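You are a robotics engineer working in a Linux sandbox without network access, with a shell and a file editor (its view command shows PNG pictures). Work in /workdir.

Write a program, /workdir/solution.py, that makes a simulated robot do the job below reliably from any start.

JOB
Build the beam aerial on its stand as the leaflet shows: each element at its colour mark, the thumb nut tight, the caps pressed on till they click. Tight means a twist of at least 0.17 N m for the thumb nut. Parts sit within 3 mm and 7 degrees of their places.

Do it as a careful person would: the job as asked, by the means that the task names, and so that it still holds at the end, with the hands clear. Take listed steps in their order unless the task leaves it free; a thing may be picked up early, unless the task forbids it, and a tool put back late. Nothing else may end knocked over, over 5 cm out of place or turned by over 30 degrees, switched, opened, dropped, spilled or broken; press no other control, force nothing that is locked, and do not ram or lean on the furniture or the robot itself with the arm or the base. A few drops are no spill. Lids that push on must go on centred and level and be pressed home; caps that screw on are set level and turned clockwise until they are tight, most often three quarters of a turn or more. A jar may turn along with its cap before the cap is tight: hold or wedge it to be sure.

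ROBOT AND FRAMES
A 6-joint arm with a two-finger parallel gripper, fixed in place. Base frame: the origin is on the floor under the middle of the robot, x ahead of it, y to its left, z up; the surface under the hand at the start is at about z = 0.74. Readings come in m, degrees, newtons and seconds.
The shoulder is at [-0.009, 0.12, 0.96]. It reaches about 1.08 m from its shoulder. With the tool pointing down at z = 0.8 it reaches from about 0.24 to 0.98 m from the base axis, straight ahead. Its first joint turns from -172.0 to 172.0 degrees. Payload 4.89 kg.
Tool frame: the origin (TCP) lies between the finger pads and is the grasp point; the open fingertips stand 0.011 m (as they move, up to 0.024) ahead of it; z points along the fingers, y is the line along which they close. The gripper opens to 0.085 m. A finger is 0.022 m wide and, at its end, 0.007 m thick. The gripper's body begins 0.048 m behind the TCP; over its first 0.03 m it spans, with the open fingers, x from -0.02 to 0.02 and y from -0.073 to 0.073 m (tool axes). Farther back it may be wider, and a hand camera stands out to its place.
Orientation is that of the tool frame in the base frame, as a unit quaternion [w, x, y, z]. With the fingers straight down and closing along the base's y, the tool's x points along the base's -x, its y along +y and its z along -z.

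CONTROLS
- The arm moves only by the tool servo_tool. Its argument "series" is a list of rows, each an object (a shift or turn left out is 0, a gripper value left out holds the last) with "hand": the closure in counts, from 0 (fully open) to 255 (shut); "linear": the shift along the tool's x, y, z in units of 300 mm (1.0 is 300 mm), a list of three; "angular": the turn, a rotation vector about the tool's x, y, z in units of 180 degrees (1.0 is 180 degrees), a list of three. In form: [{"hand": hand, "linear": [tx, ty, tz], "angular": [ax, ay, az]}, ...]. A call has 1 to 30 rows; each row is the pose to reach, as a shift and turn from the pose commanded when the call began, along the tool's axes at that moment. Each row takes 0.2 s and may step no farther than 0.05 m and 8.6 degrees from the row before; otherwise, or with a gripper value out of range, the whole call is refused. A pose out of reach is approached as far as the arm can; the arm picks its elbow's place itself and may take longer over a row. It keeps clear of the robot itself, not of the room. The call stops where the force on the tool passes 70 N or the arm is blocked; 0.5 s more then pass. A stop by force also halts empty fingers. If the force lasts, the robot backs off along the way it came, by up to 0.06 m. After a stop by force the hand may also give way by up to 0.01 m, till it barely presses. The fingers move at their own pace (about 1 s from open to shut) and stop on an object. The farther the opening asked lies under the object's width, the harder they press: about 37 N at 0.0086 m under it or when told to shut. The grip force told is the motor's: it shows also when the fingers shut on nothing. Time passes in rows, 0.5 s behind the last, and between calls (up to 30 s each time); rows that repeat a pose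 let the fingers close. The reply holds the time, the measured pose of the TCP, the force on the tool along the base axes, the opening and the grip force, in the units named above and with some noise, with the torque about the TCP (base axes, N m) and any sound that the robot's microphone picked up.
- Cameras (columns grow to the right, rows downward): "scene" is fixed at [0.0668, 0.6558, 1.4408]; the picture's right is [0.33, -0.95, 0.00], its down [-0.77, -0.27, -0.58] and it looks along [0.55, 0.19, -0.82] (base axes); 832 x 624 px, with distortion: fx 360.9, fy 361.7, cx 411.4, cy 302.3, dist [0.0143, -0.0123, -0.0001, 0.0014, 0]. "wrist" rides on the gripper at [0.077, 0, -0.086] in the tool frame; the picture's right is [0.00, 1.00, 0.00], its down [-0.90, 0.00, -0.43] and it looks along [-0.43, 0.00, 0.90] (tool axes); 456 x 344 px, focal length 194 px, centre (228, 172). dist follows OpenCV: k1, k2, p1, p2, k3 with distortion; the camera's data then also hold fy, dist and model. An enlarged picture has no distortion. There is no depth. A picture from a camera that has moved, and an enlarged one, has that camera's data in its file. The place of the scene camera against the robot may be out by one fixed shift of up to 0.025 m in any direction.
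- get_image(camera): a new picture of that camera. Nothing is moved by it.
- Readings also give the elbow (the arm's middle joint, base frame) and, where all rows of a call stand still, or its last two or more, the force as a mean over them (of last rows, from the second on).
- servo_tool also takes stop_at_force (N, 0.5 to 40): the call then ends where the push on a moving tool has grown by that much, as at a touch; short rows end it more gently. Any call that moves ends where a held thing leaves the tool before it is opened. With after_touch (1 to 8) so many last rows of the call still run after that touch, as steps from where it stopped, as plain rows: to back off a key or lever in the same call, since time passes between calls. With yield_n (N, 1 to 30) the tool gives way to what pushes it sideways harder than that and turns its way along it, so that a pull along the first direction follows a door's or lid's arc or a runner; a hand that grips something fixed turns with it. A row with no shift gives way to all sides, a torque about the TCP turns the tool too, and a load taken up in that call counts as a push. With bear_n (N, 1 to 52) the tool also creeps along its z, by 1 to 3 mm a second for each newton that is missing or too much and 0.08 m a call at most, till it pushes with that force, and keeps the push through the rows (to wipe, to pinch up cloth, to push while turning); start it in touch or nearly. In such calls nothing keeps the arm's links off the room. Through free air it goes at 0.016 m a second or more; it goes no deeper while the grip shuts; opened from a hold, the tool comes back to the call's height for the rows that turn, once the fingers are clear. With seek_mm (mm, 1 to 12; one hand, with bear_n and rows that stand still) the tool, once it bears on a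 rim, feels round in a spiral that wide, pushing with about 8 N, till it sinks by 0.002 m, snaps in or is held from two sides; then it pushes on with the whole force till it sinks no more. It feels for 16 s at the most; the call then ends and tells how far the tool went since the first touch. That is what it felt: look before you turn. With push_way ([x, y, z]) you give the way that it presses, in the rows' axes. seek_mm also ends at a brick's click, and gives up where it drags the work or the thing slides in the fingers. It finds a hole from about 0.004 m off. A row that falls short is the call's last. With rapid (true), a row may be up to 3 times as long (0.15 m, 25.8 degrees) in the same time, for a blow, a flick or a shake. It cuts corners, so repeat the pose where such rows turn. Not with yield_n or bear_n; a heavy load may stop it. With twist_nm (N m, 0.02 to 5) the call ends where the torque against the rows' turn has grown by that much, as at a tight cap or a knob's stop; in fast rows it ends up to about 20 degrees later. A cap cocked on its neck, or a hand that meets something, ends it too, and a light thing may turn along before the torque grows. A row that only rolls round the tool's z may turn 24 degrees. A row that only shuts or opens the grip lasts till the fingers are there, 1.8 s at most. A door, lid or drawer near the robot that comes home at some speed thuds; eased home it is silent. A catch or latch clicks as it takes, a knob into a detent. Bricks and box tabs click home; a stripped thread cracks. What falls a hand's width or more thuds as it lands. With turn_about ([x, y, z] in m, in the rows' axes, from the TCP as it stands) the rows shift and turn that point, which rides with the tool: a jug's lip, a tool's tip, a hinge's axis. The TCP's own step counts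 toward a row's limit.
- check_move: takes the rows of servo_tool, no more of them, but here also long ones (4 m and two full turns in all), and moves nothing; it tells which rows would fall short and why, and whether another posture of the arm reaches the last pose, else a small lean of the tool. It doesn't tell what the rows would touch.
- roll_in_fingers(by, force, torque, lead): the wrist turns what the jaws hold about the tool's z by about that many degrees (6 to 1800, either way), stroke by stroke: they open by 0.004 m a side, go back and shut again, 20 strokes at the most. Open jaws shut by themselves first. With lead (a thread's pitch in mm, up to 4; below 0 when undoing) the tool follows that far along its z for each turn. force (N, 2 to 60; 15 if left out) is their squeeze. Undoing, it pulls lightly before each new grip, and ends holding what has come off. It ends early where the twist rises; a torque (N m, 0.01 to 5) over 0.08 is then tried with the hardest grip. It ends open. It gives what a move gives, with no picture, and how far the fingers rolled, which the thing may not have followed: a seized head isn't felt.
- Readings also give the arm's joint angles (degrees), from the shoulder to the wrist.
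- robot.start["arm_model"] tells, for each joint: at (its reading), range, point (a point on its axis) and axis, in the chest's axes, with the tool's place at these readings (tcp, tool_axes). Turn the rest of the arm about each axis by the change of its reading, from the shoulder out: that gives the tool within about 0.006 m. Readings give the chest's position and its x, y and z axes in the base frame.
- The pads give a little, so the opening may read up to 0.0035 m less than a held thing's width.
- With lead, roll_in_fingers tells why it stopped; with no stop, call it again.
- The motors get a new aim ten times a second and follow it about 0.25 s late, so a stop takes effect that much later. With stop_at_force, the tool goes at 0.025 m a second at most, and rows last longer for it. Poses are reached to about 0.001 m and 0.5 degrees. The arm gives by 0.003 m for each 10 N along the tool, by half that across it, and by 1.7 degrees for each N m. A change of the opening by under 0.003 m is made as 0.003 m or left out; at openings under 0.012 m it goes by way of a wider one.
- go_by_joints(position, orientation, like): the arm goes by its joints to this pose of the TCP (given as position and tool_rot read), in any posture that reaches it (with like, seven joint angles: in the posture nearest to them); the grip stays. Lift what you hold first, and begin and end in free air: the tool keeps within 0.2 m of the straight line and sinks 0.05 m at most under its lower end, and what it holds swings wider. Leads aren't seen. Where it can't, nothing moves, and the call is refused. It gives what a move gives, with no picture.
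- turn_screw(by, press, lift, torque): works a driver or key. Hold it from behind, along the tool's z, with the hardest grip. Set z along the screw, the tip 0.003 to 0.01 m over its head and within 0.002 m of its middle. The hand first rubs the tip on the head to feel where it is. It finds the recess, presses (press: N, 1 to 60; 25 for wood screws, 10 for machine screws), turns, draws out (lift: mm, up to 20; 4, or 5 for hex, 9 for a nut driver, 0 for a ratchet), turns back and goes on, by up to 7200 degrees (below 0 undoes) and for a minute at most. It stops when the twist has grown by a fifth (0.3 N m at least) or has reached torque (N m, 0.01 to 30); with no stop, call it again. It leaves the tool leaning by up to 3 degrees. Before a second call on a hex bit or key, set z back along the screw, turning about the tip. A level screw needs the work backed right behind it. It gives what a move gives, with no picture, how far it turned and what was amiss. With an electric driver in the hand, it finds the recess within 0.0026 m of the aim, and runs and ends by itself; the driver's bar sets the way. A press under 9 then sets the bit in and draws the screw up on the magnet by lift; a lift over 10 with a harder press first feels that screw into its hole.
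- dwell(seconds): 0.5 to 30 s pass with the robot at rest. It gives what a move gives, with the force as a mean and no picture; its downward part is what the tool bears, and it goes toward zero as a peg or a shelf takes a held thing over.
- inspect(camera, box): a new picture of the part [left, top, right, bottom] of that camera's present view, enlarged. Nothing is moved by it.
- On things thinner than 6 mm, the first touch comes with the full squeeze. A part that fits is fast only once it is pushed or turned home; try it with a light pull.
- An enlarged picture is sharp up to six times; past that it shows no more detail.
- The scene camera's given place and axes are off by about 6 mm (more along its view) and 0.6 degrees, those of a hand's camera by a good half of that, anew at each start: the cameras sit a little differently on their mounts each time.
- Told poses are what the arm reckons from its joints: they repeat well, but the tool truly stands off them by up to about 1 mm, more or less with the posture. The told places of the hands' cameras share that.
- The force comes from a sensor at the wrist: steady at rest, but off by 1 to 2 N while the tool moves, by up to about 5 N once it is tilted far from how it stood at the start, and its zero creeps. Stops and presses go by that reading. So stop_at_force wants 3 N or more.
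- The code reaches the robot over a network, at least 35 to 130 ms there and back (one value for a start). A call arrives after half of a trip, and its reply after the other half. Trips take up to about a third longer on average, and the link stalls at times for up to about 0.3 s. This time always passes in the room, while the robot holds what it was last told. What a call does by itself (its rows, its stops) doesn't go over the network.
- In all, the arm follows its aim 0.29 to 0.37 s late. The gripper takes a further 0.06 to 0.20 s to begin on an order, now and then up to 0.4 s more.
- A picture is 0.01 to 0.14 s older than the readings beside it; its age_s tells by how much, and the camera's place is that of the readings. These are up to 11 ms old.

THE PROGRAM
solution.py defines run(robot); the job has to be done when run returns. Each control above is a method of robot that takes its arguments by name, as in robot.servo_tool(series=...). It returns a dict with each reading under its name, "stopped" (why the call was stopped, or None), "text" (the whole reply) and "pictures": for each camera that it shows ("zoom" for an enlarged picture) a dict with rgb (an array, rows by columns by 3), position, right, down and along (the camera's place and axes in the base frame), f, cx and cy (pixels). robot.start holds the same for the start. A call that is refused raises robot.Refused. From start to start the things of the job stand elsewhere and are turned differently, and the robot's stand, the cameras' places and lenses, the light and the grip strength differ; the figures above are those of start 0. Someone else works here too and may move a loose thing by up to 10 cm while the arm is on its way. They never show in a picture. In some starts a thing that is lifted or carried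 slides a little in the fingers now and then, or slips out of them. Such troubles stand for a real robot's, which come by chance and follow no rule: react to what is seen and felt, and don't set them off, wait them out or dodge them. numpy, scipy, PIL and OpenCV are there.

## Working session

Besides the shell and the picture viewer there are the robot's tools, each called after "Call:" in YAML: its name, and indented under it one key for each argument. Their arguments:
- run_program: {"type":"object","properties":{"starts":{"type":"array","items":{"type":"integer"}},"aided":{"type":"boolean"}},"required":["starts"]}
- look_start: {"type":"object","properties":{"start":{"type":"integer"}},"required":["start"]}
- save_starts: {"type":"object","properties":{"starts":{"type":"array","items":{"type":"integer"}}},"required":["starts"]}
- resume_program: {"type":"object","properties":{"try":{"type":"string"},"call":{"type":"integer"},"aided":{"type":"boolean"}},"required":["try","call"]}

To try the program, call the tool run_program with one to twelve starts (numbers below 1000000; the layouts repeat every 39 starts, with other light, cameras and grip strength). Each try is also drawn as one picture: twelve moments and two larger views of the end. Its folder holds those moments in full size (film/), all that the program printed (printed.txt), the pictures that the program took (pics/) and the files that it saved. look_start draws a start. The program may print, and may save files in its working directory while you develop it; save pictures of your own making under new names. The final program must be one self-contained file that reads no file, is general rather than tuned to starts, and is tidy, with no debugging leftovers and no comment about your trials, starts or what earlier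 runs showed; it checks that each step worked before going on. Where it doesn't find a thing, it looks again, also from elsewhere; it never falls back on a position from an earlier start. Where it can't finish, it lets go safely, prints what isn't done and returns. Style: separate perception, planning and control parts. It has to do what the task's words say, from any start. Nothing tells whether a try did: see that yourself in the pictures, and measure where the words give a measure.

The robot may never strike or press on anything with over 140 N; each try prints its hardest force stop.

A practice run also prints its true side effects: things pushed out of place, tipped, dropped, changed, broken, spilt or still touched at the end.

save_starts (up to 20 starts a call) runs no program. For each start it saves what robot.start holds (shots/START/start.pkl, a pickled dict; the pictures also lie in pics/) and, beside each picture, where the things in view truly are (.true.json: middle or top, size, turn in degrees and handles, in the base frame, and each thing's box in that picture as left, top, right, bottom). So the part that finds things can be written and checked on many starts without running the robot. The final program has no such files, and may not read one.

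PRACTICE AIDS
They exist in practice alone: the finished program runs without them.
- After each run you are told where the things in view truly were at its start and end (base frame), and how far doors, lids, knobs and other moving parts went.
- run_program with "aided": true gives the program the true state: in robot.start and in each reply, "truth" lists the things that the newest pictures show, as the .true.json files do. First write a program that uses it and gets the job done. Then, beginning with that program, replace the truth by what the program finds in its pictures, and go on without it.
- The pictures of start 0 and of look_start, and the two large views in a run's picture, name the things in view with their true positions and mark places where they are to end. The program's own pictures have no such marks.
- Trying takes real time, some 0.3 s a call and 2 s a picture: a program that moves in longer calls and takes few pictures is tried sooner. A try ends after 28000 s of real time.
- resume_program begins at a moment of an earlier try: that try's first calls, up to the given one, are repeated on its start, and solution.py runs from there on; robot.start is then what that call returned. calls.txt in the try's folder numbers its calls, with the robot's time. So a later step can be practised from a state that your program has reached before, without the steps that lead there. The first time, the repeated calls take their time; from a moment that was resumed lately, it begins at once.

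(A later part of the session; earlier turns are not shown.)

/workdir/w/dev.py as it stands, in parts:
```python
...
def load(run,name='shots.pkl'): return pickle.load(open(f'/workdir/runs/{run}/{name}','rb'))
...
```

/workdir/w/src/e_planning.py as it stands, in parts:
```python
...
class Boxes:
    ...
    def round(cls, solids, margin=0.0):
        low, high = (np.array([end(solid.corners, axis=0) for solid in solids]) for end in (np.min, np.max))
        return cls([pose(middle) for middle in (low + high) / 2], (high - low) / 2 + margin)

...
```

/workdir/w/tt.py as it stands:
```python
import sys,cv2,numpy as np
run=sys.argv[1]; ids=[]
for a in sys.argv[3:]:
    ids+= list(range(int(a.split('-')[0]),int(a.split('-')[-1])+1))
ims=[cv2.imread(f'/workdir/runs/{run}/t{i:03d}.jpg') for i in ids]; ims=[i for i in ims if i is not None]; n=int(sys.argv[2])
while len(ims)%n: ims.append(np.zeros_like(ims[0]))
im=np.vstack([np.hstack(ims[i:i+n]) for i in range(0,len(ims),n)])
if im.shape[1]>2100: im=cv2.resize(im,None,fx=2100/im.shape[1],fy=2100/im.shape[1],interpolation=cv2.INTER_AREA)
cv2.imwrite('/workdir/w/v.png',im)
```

View /workdir/runs/010_start0/film.png

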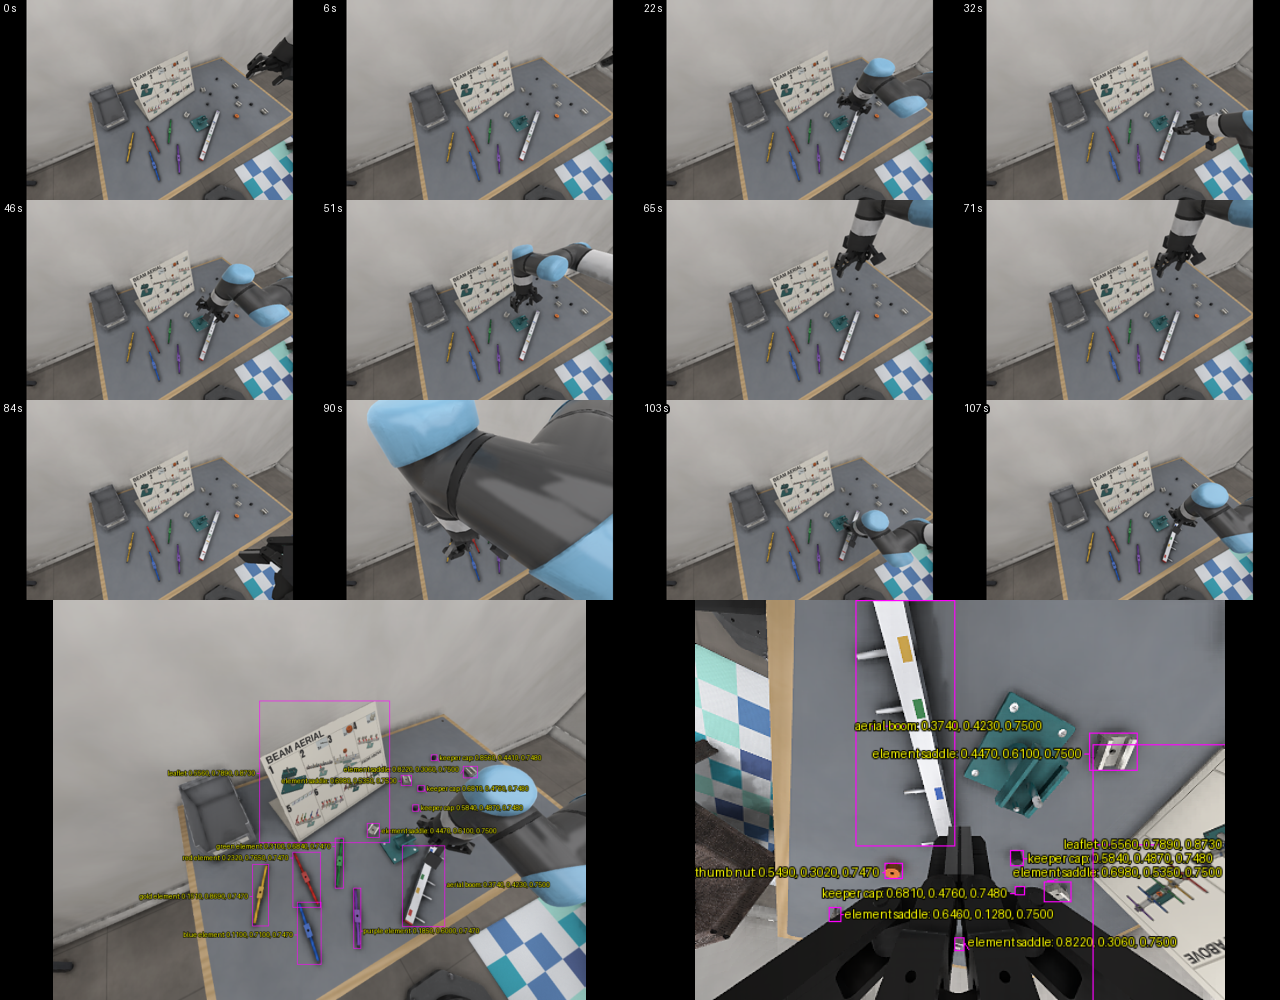

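Call:
run_program:
  starts: [39,78,2]
  aided: true

```text
start 39: the program ran to its end; ended at 459 s after 185 calls; force stops 0; side effects: none; picture: runs/011_start39/film.png
truly, at the start (base frame, m): aerial boom middle [0.381, 0.453, 0.764], turned -12.0 degrees; element saddle middle [0.447, 0.61, 0.75], turned -107.0 degrees; red element middle [0.232, 0.765, 0.747], turned -44.0 degrees; element saddle middle [0.822, 0.306, 0.75], turned 130.0 degrees; gold element middle [0.151, 0.869, 0.747], turned 105.0 degrees; element saddle middle [0.65, 0.289, 0.75], turned -33.0 degrees; green element middle [0.31, 0.684, 0.747], turned -79.0 degrees; element saddle middle [0.646, 0.128, 0.75], turned -49.0 degrees; blue element middle [0.11, 0.71, 0.747], turned -48.0 degrees; element saddle middle [0.698, 0.535, 0.75], turned -68.0 degrees; purple element middle [0.185, 0.6, 0.747], turned -73.0 degrees; thumb nut middle [0.549, 0.302, 0.747], turned 133.0 degrees; keeper cap middle [0.584, 0.487, 0.748], turned -60.0 degrees; keeper cap middle [0.681, 0.476, 0.748], turned -75.0 degrees; keeper cap middle [0.712, 0.293, 0.748], turned 145.0 degrees; keeper cap middle [0.856, 0.441, 0.748], turned 91.0 degrees
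truly, at the end (base frame, m): aerial boom middle [0.416, 0.524, 0.828], turned -45.0 degrees; element saddle middle [0.391, 0.55, 0.826], turned -45.0 degrees; red element middle [0.232, 0.765, 0.747], turned -44.0 degrees; element saddle middle [0.832, 0.384, 0.75], turned 122.0 degrees; gold element middle [0.151, 0.869, 0.747], turned 105.0 degrees; element saddle middle [0.361, 0.579, 0.826], turned -45.0 degrees; green element middle [0.31, 0.684, 0.747], turned -79.0 degrees; element saddle middle [0.315, 0.625, 0.826], turned -45.0 degrees; blue element middle [0.11, 0.71, 0.747], turned -48.0 degrees; element saddle middle [0.698, 0.535, 0.75], turned -68.0 degrees; purple element middle [0.185, 0.6, 0.747], turned -73.0 degrees; thumb nut middle [0.421, 0.52, 0.831], turned 145.0 degrees; keeper cap middle [0.584, 0.487, 0.748], turned -60.0 degrees; keeper cap middle [0.681, 0.476, 0.748], turned -75.0 degrees; keeper cap middle [0.712, 0.293, 0.748], turned 145.0 degrees; keeper cap middle [0.856, 0.441, 0.748], turned 91.0 degrees
e "solution.py", line 1453, in run
    try: _run(_Recorder(robot))
         ~~~~^^^^^^^^^^^^^^^^^^
  File "solution.py", line 1403, in run
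    job.mount(SADDLE, pin, SADDLE_SEAT)
    ~~~~~~~~~^^^^^^^^^^^^^^^^^^^^^^^^^^
  File "solution.py", line 1361, in mount
    grasp = self.take(part, lambda: self.planner.direct(part, self.seat(pin, height)))
  File "solution.py", line 1308, in take
    self.look_again(part)
    ~~~~~~~~~~~~~~~^^^^^^
  File "solution.py", line 1294, in look_again
    raise Setback(f"the {part.kind.name} isn't where it was")
<run_path>.Setback: the saddle isn't where it was

start 78: the program ran to its end; ended at 458 s after 196 calls; force stops 0; side effects: none; picture: runs/011_start78/film.png
truly, at the start (base frame, m): aerial boom middle [0.381, 0.453, 0.764], turned -12.0 degrees; element saddle middle [0.447, 0.61, 0.75], turned -107.0 degrees; red element middle [0.232, 0.765, 0.747], turned -44.0 degrees; element saddle middle [0.822, 0.306, 0.75], turned 130.0 degrees; gold element middle [0.151, 0.869, 0.747], turned 105.0 degrees; element saddle middle [0.65, 0.289, 0.75], turned -33.0 degrees; green element middle [0.31, 0.684, 0.747], turned -79.0 degrees; element saddle middle [0.646, 0.128, 0.75], turned -49.0 degrees; blue element middle [0.11, 0.71, 0.747], turned -48.0 degrees; element saddle middle [0.698, 0.535, 0.75], turned -68.0 degrees; purple element middle [0.184, 0.6, 0.747], turned -73.0 degrees; thumb nut middle [0.549, 0.302, 0.747], turned 133.0 degrees; keeper cap middle [0.584, 0.487, 0.748], turned -60.0 degrees; keeper cap middle [0.68, 0.476, 0.748], turned -75.0 degrees; keeper cap middle [0.711, 0.293, 0.748], turned 145.0 degrees; keeper cap middle [0.856, 0.441, 0.748], turned 91.0 degrees
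truly, at the end (base frame, m): aerial boom middle [0.415, 0.525, 0.828], turned -45.0 degrees; element saddle middle [0.39, 0.55, 0.826], turned -45.0 degrees; red element middle [0.232, 0.765, 0.747], turned -44.0 degrees; element saddle middle [0.822, 0.306, 0.75], turned 130.0 degrees; gold element middle [0.151, 0.869, 0.747], turned 105.0 degrees; element saddle middle [0.36, 0.579, 0.826], turned -45.0 degrees; green element middle [0.31, 0.684, 0.747], turned -79.0 degrees; element saddle middle [0.314, 0.627, 0.826], turned -45.0 degrees; blue element middle [0.11, 0.71, 0.747], turned -48.0 degrees; purple element middle [0.184, 0.6, 0.747], turned -73.0 degrees; thumb nut middle [0.421, 0.52, 0.831], turned 160.0 degrees; keeper cap middle [0.584, 0.487, 0.748], turned -60.0 degrees; keeper cap middle [0.711, 0.293, 0.748], turned 145.0 degrees; keeper cap middle [0.856, 0.441, 0.748], turned 91.0 degrees; keeper cap middle [0.683, 0.201, 0.748], turned -106.0 degrees; leaflet middle [0.555, 0.789, 0.873], turned -33.0 degrees
 poses[-1], poses[-1]]):
           ~~~~~~~~~~~^^^^^^^^^^^^^^^^^^^^^^^^^^^^^^^^
  File "solution.py", line 1140, in follow
    self.note(self.robot.servo_tool(series=rows, **options))
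              ~~~~~~~~~~~~~~~~~~~~~^^^^^^^^^^^^^^^^^^^^^^^^
  File "solution.py", line 1439, in call
    r = getattr(s.r, name)(**kw); _calls.append((name, kw, r))
    return self._answer()
           ~~~~~~~~~~~~^^
Refused: row 4 steps farther than a row can; nothing moved

start 2: the program ran to its end; ended at 306 s after 181 calls; force stops 0; side effects: none; picture: runs/011_start2/film.png
truly, at the start (base frame, m): aerial boom middle [0.183, 0.549, 0.764], turned 138.0 degrees; element saddle middle [0.451, 0.473, 0.75], turned -131.0 degrees; red element middle [0.189, 0.81, 0.747], turned -40.0 degrees; element saddle middle [0.629, 0.396, 0.75], turned -27.0 degrees; gold element middle [0.133, 0.955, 0.747], turned 113.0 degrees; element saddle middle [0.36, 0.391, 0.75], turned 96.0 degrees; green element middle [0.253, 0.637, 0.747], turned 158.0 degrees; element saddle middle [0.564, 0.182, 0.75], turned 46.0 degrees; blue element middle [0.096, 0.803, 0.747], turned -50.0 degrees; element saddle middle [0.708, 0.483, 0.75], turned -65.0 degrees; purple element middle [0.195, 0.711, 0.747], turned -59.0 degrees; thumb nut middle [0.52, 0.245, 0.747], turned 75.0 degrees; keeper cap middle [0.513, 0.41, 0.748], turned -93.0 degrees; keeper cap middle [0.612, 0.329, 0.748], turned 51.0 degrees; keeper cap middle [0.783, 0.568, 0.748], turned 97.0 degrees; keeper cap middle [0.713, 0.381, 0.748], turned -66.0 degrees
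truly, at the end (base frame, m): aerial boom middle [0.381, 0.56, 0.828], turned -45.0 degrees; element saddle middle [0.451, 0.473, 0.75], turned -131.0 degrees; red element middle [0.127, 0.777, 0.747], turned -40.0 degrees; element saddle middle [0.629, 0.396, 0.75], turned -27.0 degrees; gold element middle [0.133, 0.955, 0.747], turned 113.0 degrees; green element middle [0.253, 0.637, 0.747], turned 158.0 degrees; blue element middle [0.096, 0.803, 0.747], turned -50.0 degrees; element saddle middle [0.708, 0.483, 0.75], turned -65.0 degrees; purple element middle [0.195, 0.711, 0.747], turned -59.0 degrees; keeper cap middle [0.513, 0.41, 0.748], turned -93.0 degrees; keeper cap middle [0.612, 0.329, 0.748], turned 51.0 degrees; keeper cap middle [0.783, 0.568, 0.748], turned 97.0 degrees; keeper cap middle [0.713, 0.381, 0.748], turned -66.0 degrees; keeper cap middle [0.597, 0.221, 0.748], turned -80.0 degrees; parts bin middle [0.276, 1.124, 0.802], turned -41.0 degrees; leaflet middle [0.571, 0.784, 0.873], turned -29.0 degrees
Traceback (most recent call last):
  File "solution.py", line 1453, in run
    try: _run(_Recorder(robot))
         ~~~~^^^^^^^^^^^^^^^^^^
  File "solution.py", line 1405, in run
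    job.mount(kind, pin, ELEMENT_SEAT)
    ~~~~~~~~~^^^^^^^^^^^^^^^^^^^^^^^^^
  File "solution.py", line 1365, in mount
    seat, _ = self.planner.placing(kind, inverse(part.in_hand), grasp.opening, self.seat(pin, height), self.planner.obstacles(part))
    ^^^^^^^
TypeError: cannot unpack non-iterable NoneType object
```

```bash
cd /workdir; grep -v "recognise\|^  File\|^    [a-z~]\| h=1[0-9][0-9] " runs/011_start39/log.txt | cut -c1-420 | head -75
```

```text
   #1 t=1.3 servo_tool 3 {} h=1 p=[0.5383, 0.1589, 1.0979] f=[0.0, 0.0, 0.0] tq=[0.01, -0.01, -0.01] op=0.0853 g=0.0 
leaflet <t001>
calibrated 10 [0.4204 0.5203 0.7405] -45.069 0.733 [ 0.0013  0.0017 -0.001 ] [ 0.0002 -0.0009  0.0097] 0.998
leaflet <t002>
   #32 t=64.0 servo_tool 3 {} h=1 p=[0.3726, 0.4525, 1.2246] f=[-0.1, 0.0, 0.0] tq=[0.04, 0.01, -0.02] op=0.0853 g=0.0 
scene missing [] n=17
grasp boom 20 30 2.315 [ 0.2033 -0.0435 -0.9781] 57.039
look boom [0.8416 0.3957 0.0542] 0.005 0.891 <t027>
   #71 t=105.3 servo_tool 13 {'stop_at_force': 6} h= p=[0.378, 0.4545, 0.7762] f=[-0.3, 0.3, 0.4] tq=[-0.04, -0.06, 0.01] op=0.0304 g=0.0 
   #72 t=107.3 servo_tool 3 {} h=255 p=[0.3779, 0.4541, 0.7761] f=[1.0, -0.6, 0.9] tq=[0.05, 0.26, 0.02] op=0.0199 g=36.1 
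hold boom [0.0747 0.0897 0.1535] [-0.0137 -0.1062 -0.0157] 0.836 0.020 <t028>
hold boom [ 0.0649 -0.0203 -0.0534] [-0.0263  0.0198 -0.0102] 0.906 0.020 <t029>
seat [ 0.05   -0.2156  0.0207] 0.011 0.871 <t030>
trimmed [-0.0882  0.4506 -0.0117]
   #85 t=126.3 servo_tool 17 {'stop_at_force': 6} h= p=[0.4141, 0.5267, 0.8401] f=[-0.6, -0.9, 0.6] tq=[0.17, -0.09, 0.06] op=0.0199 g=37.2 stopped in row 17: the force on the tool changed by as much as was asked; the commanded pose now lies on the row's line, as far along as the tool got
down boom True [ 0.5118 -0.1494  0.2883] [-0.6 -0.9  0.6]
mounted boom [0.2741 0.1899 0.8376] 0.908 <t031>
grasp thumb nut 23 33 0.001 [ 0.  0. -1.] 3.226
look thumb nut [1.0504 0.4981 0.0219] 0.000 0.584 <t032>
   #94 t=144.4 servo_tool 13 {'stop_at_force': 6} h= p=[0.5489, 0.3028, 0.7677] f=[-0.3, 0.5, -0.1] tq=[-0.06, -0.07, 0.02] op=0.0336 g=0.1 
   #95 t=146.1 servo_tool 3 {} h=255 p=[0.5488, 0.3028, 0.7677] f=[-0.5, 0.5, -0.1] tq=[-0.09, -0.09, 0.01] op=0.0248 g=36.8 
hold thumb nut [ 0.7634  0.0151 -1.8119] [-0.0124 -0.0756  0.0004] 0.738 0.025 <t033>
hold thumb nut [ 0.7978  0.0117 -0.5932] [-0.0085  2.5618  0.0003] 0.774 0.025 <t034>
seat [ 0.3413 -0.0033  0.4149] 0.157 0.725 <t035>
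trimmed [-0.5206  0.3138 -0.526 ]
   #108 t=162.4 servo_tool 7 {'stop_at_force': 6} h= p=[0.4205, 0.5204, 0.8574] f=[-0.2, -0.1, 0.0] tq=[-0.12, -0.14, -0.01] op=0.0244 g=36.8 stopped in row 4: the force on the tool changed by as much as was asked; the commanded pose now lies on the row's line, as far along as the tool got
down thumb nut True [-0.6206  0.0138  7.574 ] [-0.2 -0.1  0. ]
   #109 t=230.8 roll_in_fingers 0 {'by': 1800, 'force': 25, 'torque': 0.25, 'lead': 1.0} h= p=[0.4201, 0.5206, 0.8558] f=[-0.5, 0.5, 0.1] tq=[-0.08, -0.08, 0.0] op=0.0363 g=0.2 fingers rolled: 1050.0 | strokes: 7
rolled [-1.0206  0.2138  5.974 ] 0.11, 0.44]
ft_torque: [-0.08, -0.08, 0.0]
opening: 0.0363
grip_force: 0.2
joint angles: [43.0, 28.0, 0.0, 100.2, 130.7, 89.6, 147.9]
elbow: [0.2011, 0.141, 1.335]
chest position: [-0.0, 0.0001, 0.9601]
chest axes: [[1.0, 0.0, 0.0], [0.0, 1.0, 0.0], [0.0, 0.0, 1.0]]
fingers rolled: 1050.0
strokes: 7
   #110 t=294.7 roll_in_fingers 0 {'by': 1800, 'force': 25, 'torque': 0.25, 'lead': 1.0} h= p=[0.4198, 0.5196, 0.8543] f=[-0.7, 0.1, -0.5] tq=[-0.02, -0.11, 0.0] op=0.0353 g=0.1 fingers rolled: 900.0 | strokes: 6
rolled [-1.3206 -0.7862  4.474 ] 0.15, -0.55]
ft_torque: [-0.02, -0.11, 0.0]
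opening: 0.0353
grip_force: 0.1
joint angles: [43.3, 28.2, 0.0, 99.9, 130.2, 90.5, 148.5]
elbow: [0.2019, 0.1431, 1.335]
chest position: [-0.0, 0.0001, 0.9601]
chest axes: [[1.0, 0.0, 0.0], [0.0, 1.0, 0.0], [0.0, 0.0, 1.0]]
fingers rolled: 900.0
strokes: 6
   #111 t=331.8 roll_in_fingers 0 {'by': 1800, 'force': 25, 'torque': 0.25, 'lead': 1.0} h= p=[0.4202, 0.5206, 0.8539] f=[-0.8, 0.5, -0.6] tq=[-0.06, -0.13, 0.01] op=0.0353 g=0.0 fingers rolled: 240.0 | strokes: 4 | stopped: the twist at the wrist rose to the torque asked for
rolled [-0.9206  0.2138  4.074 ] 
grip_force: 0.0
joint angles: [43.2, 28.3, 0.0, 99.9, 130.4, 90.3, -12.2]
elbow: [0.202, 0.143, 1.334]
chest position: [-0.0, 0.0001, 0.9601]
chest axes: [[1.0, 0.0, 0.0], [0.0, 1.0, 0.0], [0.0, 0.0, 1.0]]
fingers rolled: 240.0
strokes: 4
stopped: the twist at the wrist rose to the torque asked for
mounted thumb nut [-0.915  -0.6809  1.4227] 0.811 <t036>
grasp saddle 26 36 0.082 [ 0.  0. -1.] -41.371
look saddle [1.2598 0.0626 0.0844] 0.083 0.859 <t037>
   #120 t=347.7 servo_tool 13 {'stop_at_force': 6} h= p=[0.647, 0.1283, 0.7737] f=[-1.2, 0.9, 0.0] tq=[-0.11, -0.18, 0.02] op=0.0363 g=0.0 
   #121 t=349.4 servo_tool 3 {} h=255 p=[0.647, 0.1284, 0.7737] f=[-1.1, 0.6, 0.2] tq=[-0.09, -0.17, 0.01] op=0.026 g=36.6 
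hold saddle [0.3415 0.0409 0.1558] [-0.0211 -0.1904  0.0242] 0.614 0.026 <t038>
hold saddle [ 0.1046 -0.0157 -0.0994] [-0.0023  0.3308 -0.004 ] 0.545 0.026 <t039>
seat [-0.3297 -0.4052  0.0456] -0.030 0.592 <t040>
trimmed [ 0.0454  0.3152 -0.0176]
   #135 t=373.2 servo_tool 21 {'stop_at_force': 6} h= p=[0.3148, 0.6262, 0.8498] f=[-1.5, 0.9, 0.7] tq=[-0.12, -0.2, 0.01] op=0.026 g=36.2 stopped in row 21: the force on the tool changed by as much as was asked; the commanded pose now lies on the row's line, as far along as the tool got
down saddle True [ 0.3454  0.4152 -0.3176] [-1.5  0.9  0.7]
mounted saddle [ 0.641  -0.2022  0.177 ] 0.773 <t041>
grasp saddle 26 36 0.082 [ 0.  0. -1.] -42.627
look saddle [1.1991 1.0977 0.0905] 0.067 0.885 <t042>
   #145 t=390.5 servo_tool 13 {'stop_at_force': 6} h= p=[0.6498, 0.2894, 0.773] f=[-1.2, 0.7, -0.3] tq=[-0.09, -0.18, 0.01] op=0.0359 g=0.0 
   #146 t=392.2 servo_tool 3 {} h=255 p=[0.6497, 0.2894, 0.773] f=[-0.9, 0.7, -0.2] tq=[-0.06, -0.15, 0.02] op=0.026 g=36.9 
```

```bash
cd /workdir; python w/tt.py 011_start39 3 28 30 31 32 33 35 36 38 40; python - <<'EOF'
import pickle
seen={}
for r in ('010_start0','011_start2','011_start78','011_start39'):
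  c=pickle.load(open(f'/workdir/runs/{r}/calls.pkl','rb'))
  for x in c:
    for t in x[2].get('truth',[]):
        if not any(k in t['name'] for k in ('element','cap','boom')): seen[(r,t['name'])]=t
for k,v in seen.items(): print(k,v)
EOF
grep -h "^hold\|^seat\|^down\|^mounted\|^look\|roll_in\|^no dir" runs/011_start2/log.txt runs/011_start78/log.txt | cut -c1-250
```

```text
('010_start0', 'thumb nut') {'name': 'thumb nut', 'centre': [0.549, 0.302, 0.747], 'size': [0.023, 0.023, 0.015], 'yaw': 133.0, 'tilt': 0, 'foot_top_z': [0.74, 0.755]}
('011_start2', 'thumb nut') {'name': 'thumb nut', 'centre': [0.272, 0.404, 0.752], 'size': [0.023, 0.023, 0.015], 'yaw': 44.0, 'tilt': 90, 'foot_top_z': [0.74, 0.763]}
('011_start78', 'thumb nut') {'name': 'thumb nut', 'centre': [0.421, 0.52, 0.831], 'size': [0.023, 0.023, 0.015], 'yaw': 160.0, 'tilt': 0, 'foot_top_z': [0.824, 0.839]}
('011_start39', 'thumb nut') {'name': 'thumb nut', 'centre': [0.421, 0.52, 0.831], 'size': [0.023, 0.023, 0.015], 'yaw': 145.0, 'tilt': 0, 'foot_top_z': [0.824, 0.839]}
look boom [0.4262 0.0288 0.0116] 0.073 0.902 <t032>
hold boom [-0.027  -0.0977  0.0233] [-0.0105  0.2377 -0.036 ] 0.819 0.020 <t033>
hold boom [-0.1692 -0.0177  4.0492] [ 0.0042 -0.5673  0.0258] 0.829 0.020 <t034>
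seat [-0.1537 -0.0763  0.0025] -0.002 0.960 <t035>
down boom False [0.1595 0.049  0.2174] [-0.8 -0.6  3.5]
mounted boom [ 0.2625 -0.2333  0.5949] 0.901 <t036>
look thumb nut [-0.4545  1.1568  0.0228] 0.000 0.673 <t037>
hold thumb nut [ 2.2783 -0.0879 -2.3965] [-0.0188  0.3297 -0.0015] 0.694 0.025 <t038>
hold thumb nut [-0.4575 -0.0367  0.4989] [-0.0162 -0.1431  0.0002] 0.820 0.025 <t039>
seat [ 0.6285 -0.2203  0.3007] 0.082 0.753 <t040>
down thumb nut True [ 6.4496 -5.1424  4.754 ] [ 0.6 -0.3  3.7]
   #118 t=200.2 roll_in_fingers 0 {'by': 1800, 'force': 25, 'torque': 0.25, 'lead': 1.0} h= p=[0.3834, 0.5495, 0.8531] f=[-0.7, -0.2, 0.4] tq=[0.05, -0.07, 0.01] op=0.0052 g=32.8 heard: thud | fingers rolled: 150.0 | strokes: 2 | stopped: the grip sh
mounted thumb nut [-2.0568  2.0068  0.0458] 0.091 <t041>
look saddle [-0.0863  0.3774  0.1087] 0.032 0.837 <t042>
hold saddle [ 0.2583 -0.0746  0.0436] [-0.0589 -0.0518  0.0518] 0.704 0.026 <t043>
hold saddle [-0.0333  0.0131 -0.0019] [-0.0484 -0.0943  0.0307] 0.589 0.026 <t044>
seat [-0.2189  0.0275 -0.0216] 0.014 0.637 <t045>
down saddle False [-0.3546  0.0023 -2.6851] [-0.5  0.3  1.2]
mounted saddle [ 0.1016 -0.5745 -0.003 ] 0.788 <t046>
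look saddle [-0.3161  0.2941  0.1192] 0.022 0.873 <t047>
hold saddle [-0.0199 -0.0606  0.053 ] [ 0.0298 -0.0552  0.0164] 0.541 0.026 <t048>
hold saddle [-0.0034 -0.0046  0.0306] [ 0.0389 -0.0081  0.0331] 0.573 0.026 <t049>
seat [ 0.0999 -0.3339 -0.0293] -0.007 0.707 <t050>
down saddle False [ 0.2188  0.5729 -1.2987] [-1.2  0.4  2.1]
mounted saddle [ 0.5835 -0.3559  0.2311] 0.837 <t051>
no direct grasp saddle
no direct grasp saddle
no direct grasp saddle
look red element [ 0.1826 -0.2231 -0.0131] 0.084 0.966 <t052>
hold red element [-4.8726  0.0002 -4.0977] [-0.     -3.9456  0.    ] 0.016 0.000 <t053>
look boom [0.1415 0.0032 0.0562] 0.036 0.884 <t027>
hold boom [ 0.1842 -0.0088 -0.4624] [-0.0184 -0.1593 -0.0987] 0.848 0.020 <t028>
hold boom [-0.0863  0.0243  0.026 ] [-0.0088 -0.0398 -0.0342] 0.886 0.020 <t029>
seat [ 0.0082  0.3426 -0.1031] -0.063 0.921 <t030>
down boom True [-0.6928 -0.2437  0.1598] [0.1 1.1 1.2]
mounted boom [-0.7435  0.0086  0.5912] 0.930 <t031>
look thumb nut [0.1557 0.0012 0.0189] 0.000 0.628 <t032>
hold thumb nut [ 0.7783  0.026  -1.4597] [ 0.0037  2.2404 -0.0005] 0.826 0.025 <t033>
hold thumb nut [-0.0628 -0.0247  0.0629] [-0.0013 -0.1273  0.0002] 0.810 0.025 <t034>
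seat [-0.6737 -0.0736  0.1743] 0.059 0.730 <t035>
down thumb nut True [ 0.447  -0.4695  7.5986] [ 0.7 -0.3  0.6]
   #116 t=233.1 roll_in_fingers 0 {'by': 1800, 'force': 25, 'torque': 0.25, 'lead': 1.0} h= p=[0.4207, 0.5191, 0.8558] f=[-0.6, 0.4, 1.3] tq=[-0.07, -0.09, 0.0] op=0.0354 g=0.1 fingers rolled: 1050.0 | strokes: 7
   #117 t=296.3 roll_in_fingers 0 {'by': 1800, 'force': 25, 'torque': 0.25, 'lead': 1.0} h= p=[0.4199, 0.5199, 0.8537] f=[0.0, -0.3, 0.7] tq=[0.03, -0.01, 0.02] op=0.0354 g=0.1 fingers rolled: 900.0 | strokes: 6
   #118 t=330.7 roll_in_fingers 0 {'by': 1800, 'force': 25, 'torque': 0.25, 'lead': 1.0} h= p=[0.4201, 0.5201, 0.8535] f=[-0.1, 0.3, 0.1] tq=[-0.06, -0.04, 0.0] op=0.0354 g=0.0 fingers rolled: 205.0 | strokes: 4 | stopped: the twist at the wrist rose
mounted thumb nut [-0.3624 -0.4025  1.6314] 0.791 <t036>
look saddle [0.3904 0.5187 0.0924] 0.009 0.809 <t037>
hold saddle [ 0.1067 -0.04    0.1823] [ 0.0571 -0.0144 -0.1418] 0.596 0.026 <t038>
hold saddle [-0.0119  0.0341  0.0069] [ 0.043  -0.0765 -0.0347] 0.600 0.026 <t039>
seat [-0.3826 -0.3467  0.0763] 0.039 0.610 <t040>
down saddle False [ 0.2176  0.0043 -0.1827] [-0.4 -0.1  4.8]
mounted saddle [-0.301   0.6597  0.384 ] 0.863 <t041>
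look saddle [0.0289 0.6166 0.0682] 0.146 0.853 <t042>
hold saddle [ 0.0174 -0.0059 -0.2029] [ 0.0113 -0.1139  0.024 ] 0.605 0.026 <t043>
hold saddle [ 0.0435 -0.     -0.0284] [0.0094 0.0181 0.0137] 0.524 0.026 <t044>
seat [ 0.0814  0.0481 -0.0302] -0.026 0.699 <t045>
down saddle False [-0.2712 -0.0932  0.0679] [-0.6  0.   4.7]
mounted saddle [-0.0262 -0.6152  0.2943] 0.837 <t046>
look saddle [-0.0981 -0.1916  0.0789] 0.072 0.828 <t047>
hold saddle [ 0.1928  0.0874 -0.3848] [-0.0096 -0.1495  0.017 ] 0.689 0.031 <t048>
hold saddle [ 0.2432 -0.0724  1.298 ] [ 0.0088  0.3398 -0.0004] 0.670 0.031 <t049>
seat [0.4123 0.3161 0.0747] -0.028 0.915 <t050>
down saddle False [-0.5578  0.3345 -0.0766] [0.  0.1 3.3]
mounted saddle [-0.2696  0.3589  0.0264] 0.792 <t051>
look saddle [-0.3526  0.5945  0.0248] 0.098 0.855 <t052>
```

View /workdir/w/v.png

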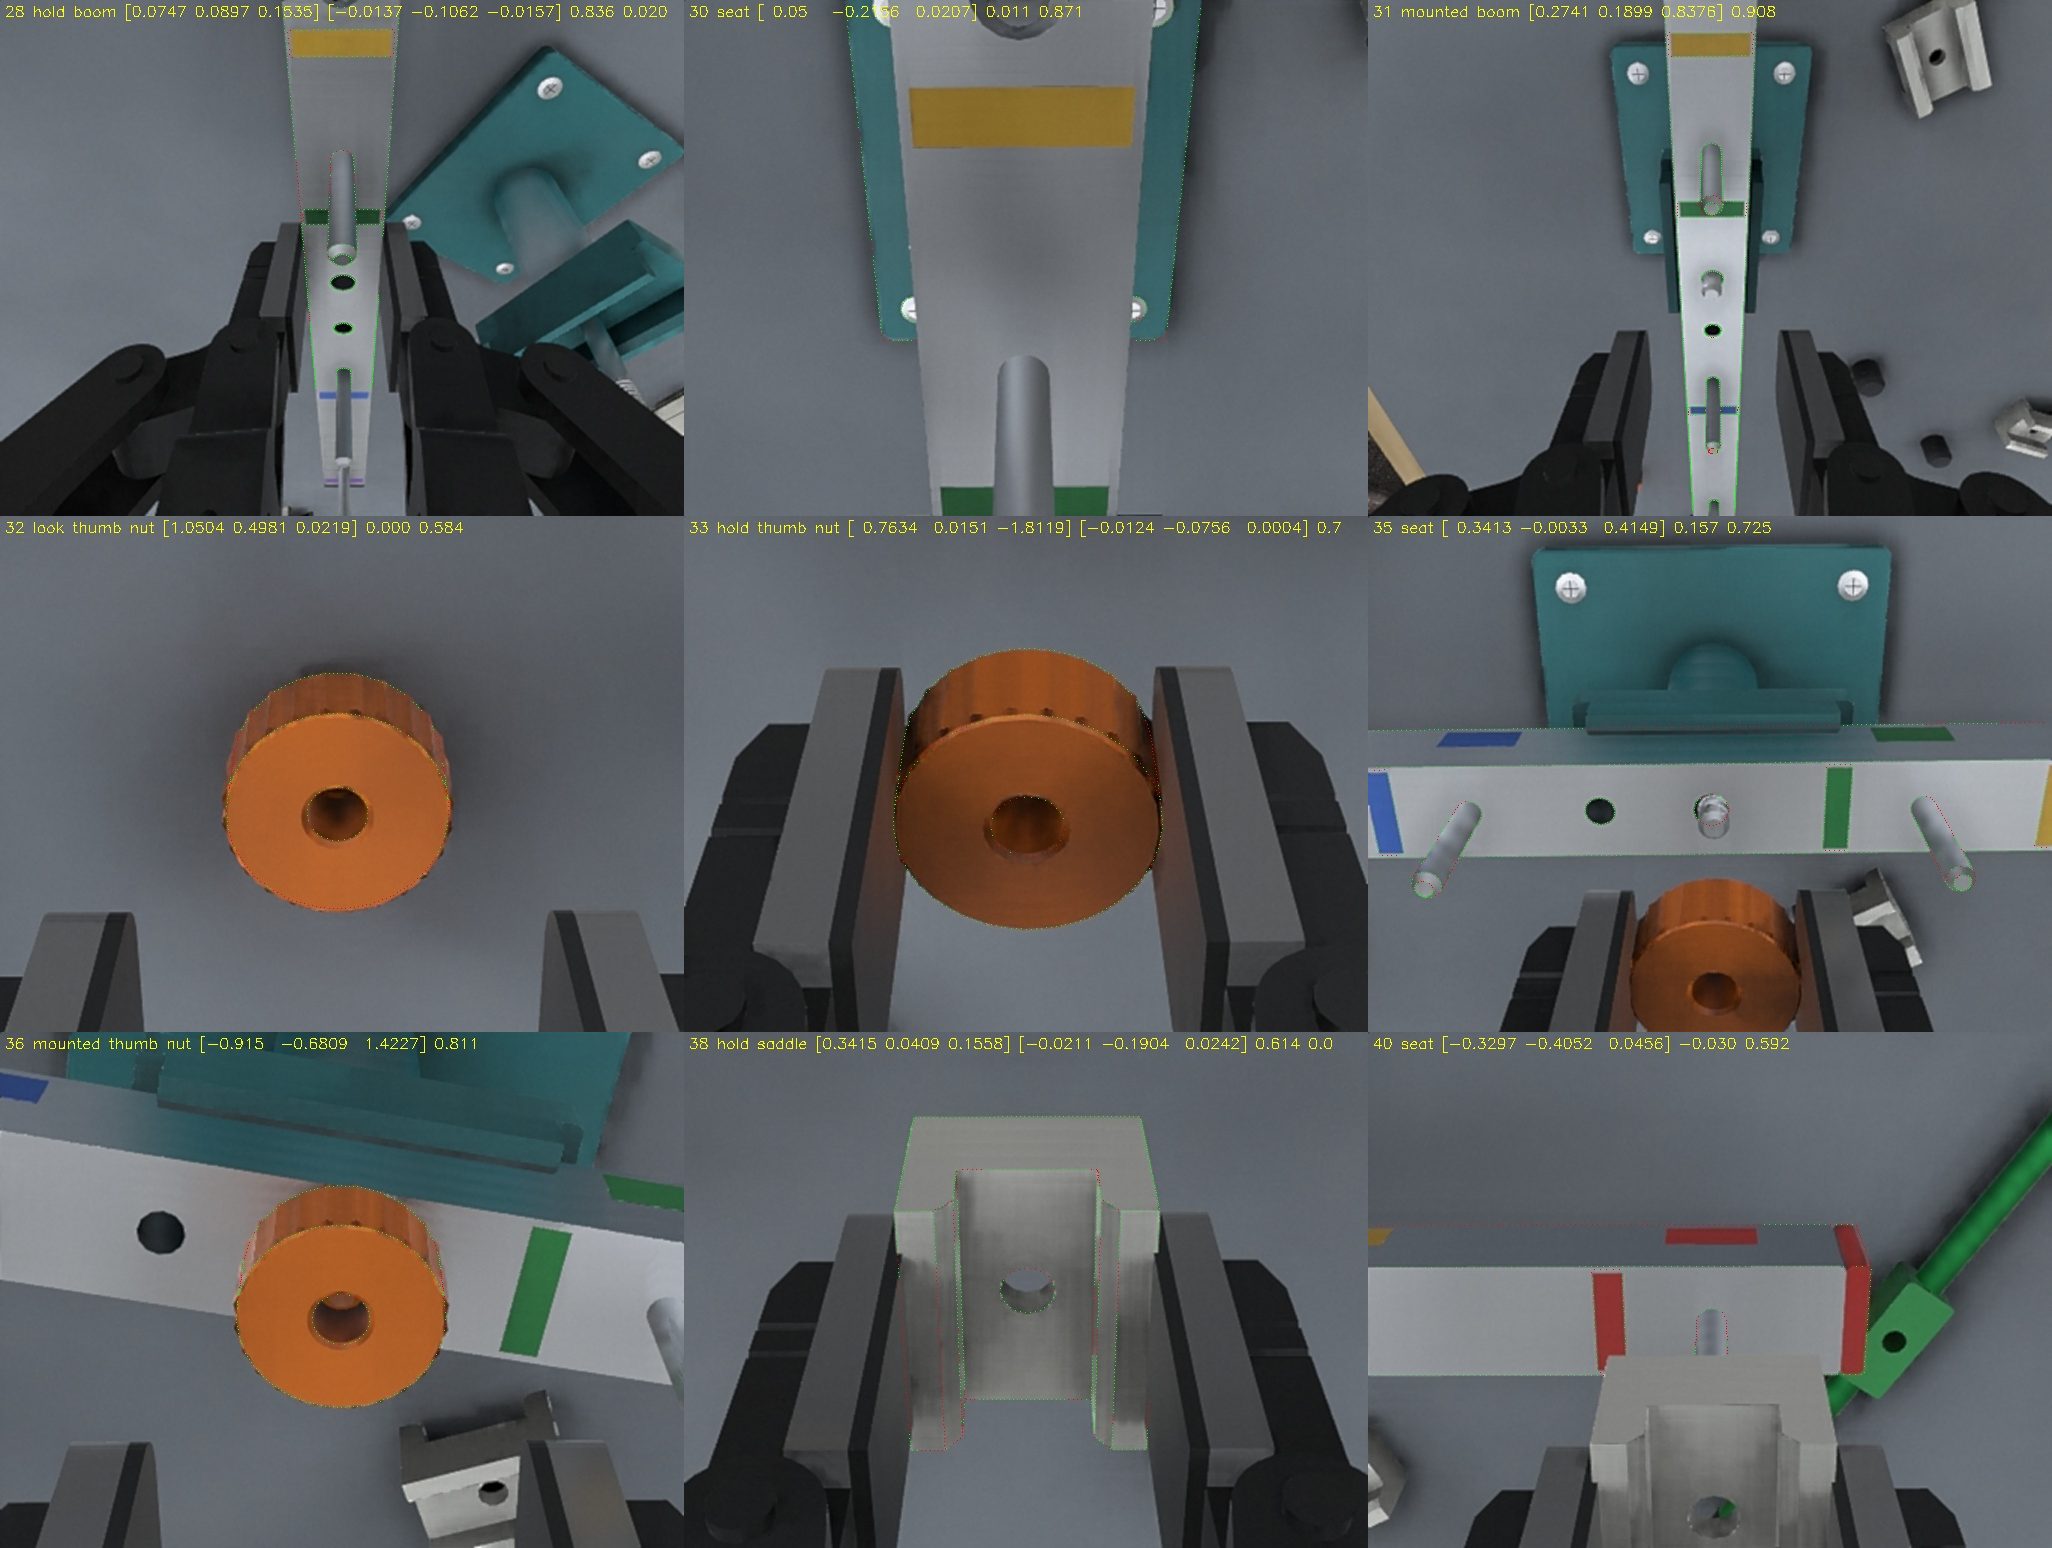

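```bash
cd /workdir; cat > w/calls.py <<'EOF'
import pickle,sys,numpy as np
c=pickle.load(open(f'/workdir/runs/{sys.argv[1]}/calls.pkl','rb'))
name=sys.argv[4] if len(sys.argv)>4 else None
for i in range(int(sys.argv[2]),min(len(c),int(sys.argv[3])+1)):
    r=c[i][2]; kw=c[i][1]; s=kw.get('series',[])
    print(i,c[i][0][:7],len(s),np.round(np.array(s[-1]['linear'])*300,1) if s else '',s[0].get('hand','') if s else '',r.get('time_s'),r.get('position'),r.get('ft_force'),r.get('opening'),(r.get('stopped') or '')[:50],[(t['centre'],t['yaw'],t['tilt']) for t in r.get('truth',[]) if name and name in t['name']])
EOF
python w/calls.py 011_start2 96 119 nut; python w/calls.py 011_start2 172 182 "red el"; grep "no direct" -B3 runs/011_start2/log.txt | cut -c1-200; grep "#118" runs/011_start2/log.txt
```

```text
96 servo_t 13 [ 0.  -0.  25.1]  149.5 [0.519, 0.2458, 0.7673] [-0.6, -0.2, 0.5] 0.0336  [([0.52, 0.245, 0.747], 75.0, 0)]
97 servo_t 3 [0. 0. 0.] 255 151.3 [0.519, 0.2458, 0.7672] [-0.6, -0.3, 0.3] 0.0248  [([0.52, 0.246, 0.748], 74.0, 2)]
98 servo_t 5 [ -0.   -0.  -45.7]  153.1 [0.5193, 0.2459, 0.8128] [-0.3, 0.0, 0.0] 0.0248  [([0.52, 0.246, 0.793], 74.0, 2)]
99 inspect 0   None None None None  [([0.52, 0.246, 0.793], 74.0, 2)]
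100 servo_t 18 [ 53.7 350.  -79.8]  157.6 [0.3761, 0.5697, 0.8929] [-0.4, -0.5, 0.2] 0.0248  [([0.377, 0.57, 0.874], 104.0, 1)]
101 servo_t 3 [-3.  16.6 -3.4]  159.0 [0.3667, 0.5832, 0.896] [0.0, -0.5, 0.2] 0.0248  [([0.367, 0.583, 0.877], 104.0, 1)]
102 inspect 0   None None None None  [([0.367, 0.583, 0.877], 104.0, 1)]
103 inspect 0   None None None None  [([0.367, 0.583, 0.877], 104.0, 1)]
104 servo_t 4 [  5.6 -37.2  39.7]  161.0 [0.3899, 0.5533, 0.8571] [1.4, -0.5, 2.1] 0.0232  [([0.391, 0.553, 0.839], 90.0, 13)]
105 servo_t 3 [ 0.1 -3.4  4.3]  162.3 [0.3909, 0.5527, 0.8571] [-1.2, 3.4, 10.0] 0.0232  [([0.391, 0.553, 0.839], 91.0, 13)]
106 servo_t 3 [ 0.4 -2.3  4.3]  163.7 [0.3926, 0.5518, 0.8564] [-2.5, 4.8, 15.7] 0.0232  [([0.393, 0.552, 0.838], 90.0, 13)]
107 servo_t 3 [ 1.  -0.5  3.6]  165.0 [0.3937, 0.5503, 0.855] [0.7, 1.7, 21.8] 0.0232  [([0.394, 0.55, 0.837], 90.0, 13)]
108 servo_t 3 [0.7 1.4 2.2]  166.4 [0.3936, 0.5503, 0.855] [3.3, -0.6, 27.9] 0.0232  [([0.394, 0.55, 0.837], 90.0, 13)]
109 servo_t 3 [0.6 1.3 2.2]  167.8 [0.3935, 0.5503, 0.855] [6.0, -2.1, 31.6] 0.0232  [([0.394, 0.55, 0.837], 90.0, 13)]
110 servo_t 3 [0.5 1.3 2.2]  169.1 [0.3937, 0.5503, 0.8548] [9.0, -3.4, 35.3] 0.0232  [([0.394, 0.55, 0.837], 90.0, 13)]
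111 servo_t 3 [0.7 1.4 2. ]  170.5 [0.3935, 0.5503, 0.8547] [11.8, -5.3, 39.6] 0.0232  [([0.394, 0.55, 0.837], 90.0, 13)]
112 servo_t 3 [0.5 1.2 1.9]  171.8 [0.3934, 0.5504, 0.8547] [12.4, -8.5, 44.3] 0.0232  [([0.394, 0.55, 0.837], 90.0, 13)]
113 servo_t 3 [0.5 1.1 1.9]  173.4 [0.3925, 0.5509, 0.853] [-0.6, -4.5, 4.8] 0.0236 stopped in row 3: the held thing left the tool; th [([0.393, 0.55, 0.835], 91.0, 13)]
114 servo_t 3 [0.2 0.1 0.2]  174.7 [0.3929, 0.5506, 0.8537] [2.2, -3.8, 5.3] 0.0232  [([0.393, 0.55, 0.835], 91.0, 13)]
115 servo_t 3 [0.3 0.6 0.9]  176.1 [0.3931, 0.5508, 0.8537] [1.5, -3.5, 7.9] 0.0232  [([0.393, 0.55, 0.835], 91.0, 13)]
116 servo_t 3 [0.6 0.6 0.9]  177.4 [0.3928, 0.5507, 0.8538] [4.4, -4.5, 8.0] 0.0232  [([0.393, 0.55, 0.835], 91.0, 13)]
117 servo_t 5 [ 5.4 18.  11.2]  178.5 [0.3927, 0.5507, 0.8539] [0.6, -0.3, 3.7] 0.0232 stopped in row 2: the force on the tool changed by [([0.393, 0.55, 0.836], 91.0, 12)]
118 roll_in 0   200.2 [0.3834, 0.5495, 0.8531] [-0.7, -0.2, 0.4] 0.0052 the grip shut on nothing [([0.272, 0.404, 0.752], 44.0, 90)]
119 servo_t 3 [0. 0. 0.] 155 201.9 [0.3834, 0.5495, 0.8531] [-0.6, -0.4, 0.2] 0.034  [([0.272, 0.404, 0.752], 44.0, 90)]
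172 servo_t 3 [ 0.1 -0.3 20. ]  291.7 [0.1881, 0.8097, 0.7928] [-0.5, -0.1, 0.9] 0.024  [([0.127, 0.777, 0.747], -40.0, 0)]
173 servo_t 3 [-0.7 -0.4 -0.7]  293.1 [0.1894, 0.8103, 0.7939] [-0.6, -0.2, 0.7] 0.024  [([0.127, 0.777, 0.747], -40.0, 0)]
174 servo_t 3 [0.6 0.3 0.4]  294.4 [0.1885, 0.8095, 0.793] [-0.1, -0.3, 0.4] 0.024  [([0.127, 0.777, 0.747], -40.0, 0)]
175 servo_t 3 [-0.6  0.1 -0.5]  295.8 [0.1891, 0.8103, 0.7941] [-0.3, -0.1, 0.3] 0.024  [([0.127, 0.777, 0.747], -40.0, 0)]
176 servo_t 3 [0.4 0.  0.6]  297.1 [0.1886, 0.8104, 0.7937] [-0.3, 0.1, 0.4] 0.024  [([0.127, 0.777, 0.747], -40.0, 0)]
177 servo_t 3 [ 0.2 -0.4  0.2]  298.5 [0.1888, 0.8103, 0.7936] [-0.7, -0.1, 0.3] 0.024  [([0.127, 0.777, 0.747], -40.0, 0)]
178 servo_t 13 [ 0.  0. 25.]  301.9 [0.1892, 0.8094, 0.7677] [-0.1, -0.3, 0.3] 0.024  [([0.127, 0.777, 0.747], -40.0, 0)]
179 servo_t 3 [0. 0. 0.] 255 303.7 [0.1893, 0.8094, 0.7677] [-0.1, -0.1, 0.4] 0.0  [([0.127, 0.777, 0.747], -40.0, 0)]
180 servo_t 5 [ -0.  -0. -45.]  305.4 [0.1895, 0.8095, 0.813] [-0.2, 0.2, 0.1] 0.0  [([0.127, 0.777, 0.747], -40.0, 0)]
181 inspect 0   None None None None  [([0.127, 0.777, 0.747], -40.0, 0)]
down saddle False [ 0.2188  0.5729 -1.2987] [-1.2  0.4  2.1]
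   #166 t=282.8 servo_tool 3 {} h=146 p=[0.3249, 0.6144, 0.8469] f=[-0.2, -0.8, 0.7] tq=[0.11, -0.03, 0.02] op=0.036 g=0.0 
mounted saddle [ 0.5835 -0.3559  0.2311] 0.837 <t051>
no direct grasp saddle
no direct grasp saddle
no direct grasp saddle
   #118 t=200.2 roll_in_fingers 0 {'by': 1800, 'force': 25, 'torque': 0.25, 'lead': 1.0} h= p=[0.3834, 0.5495, 0.8531] f=[-0.7, -0.2, 0.4] tq=[0.05, -0.07, 0.01] op=0.0052 g=32.8 heard: thud | fingers rolled: 150.0 | strokes: 2 | stopped: the grip shut on nothing
```

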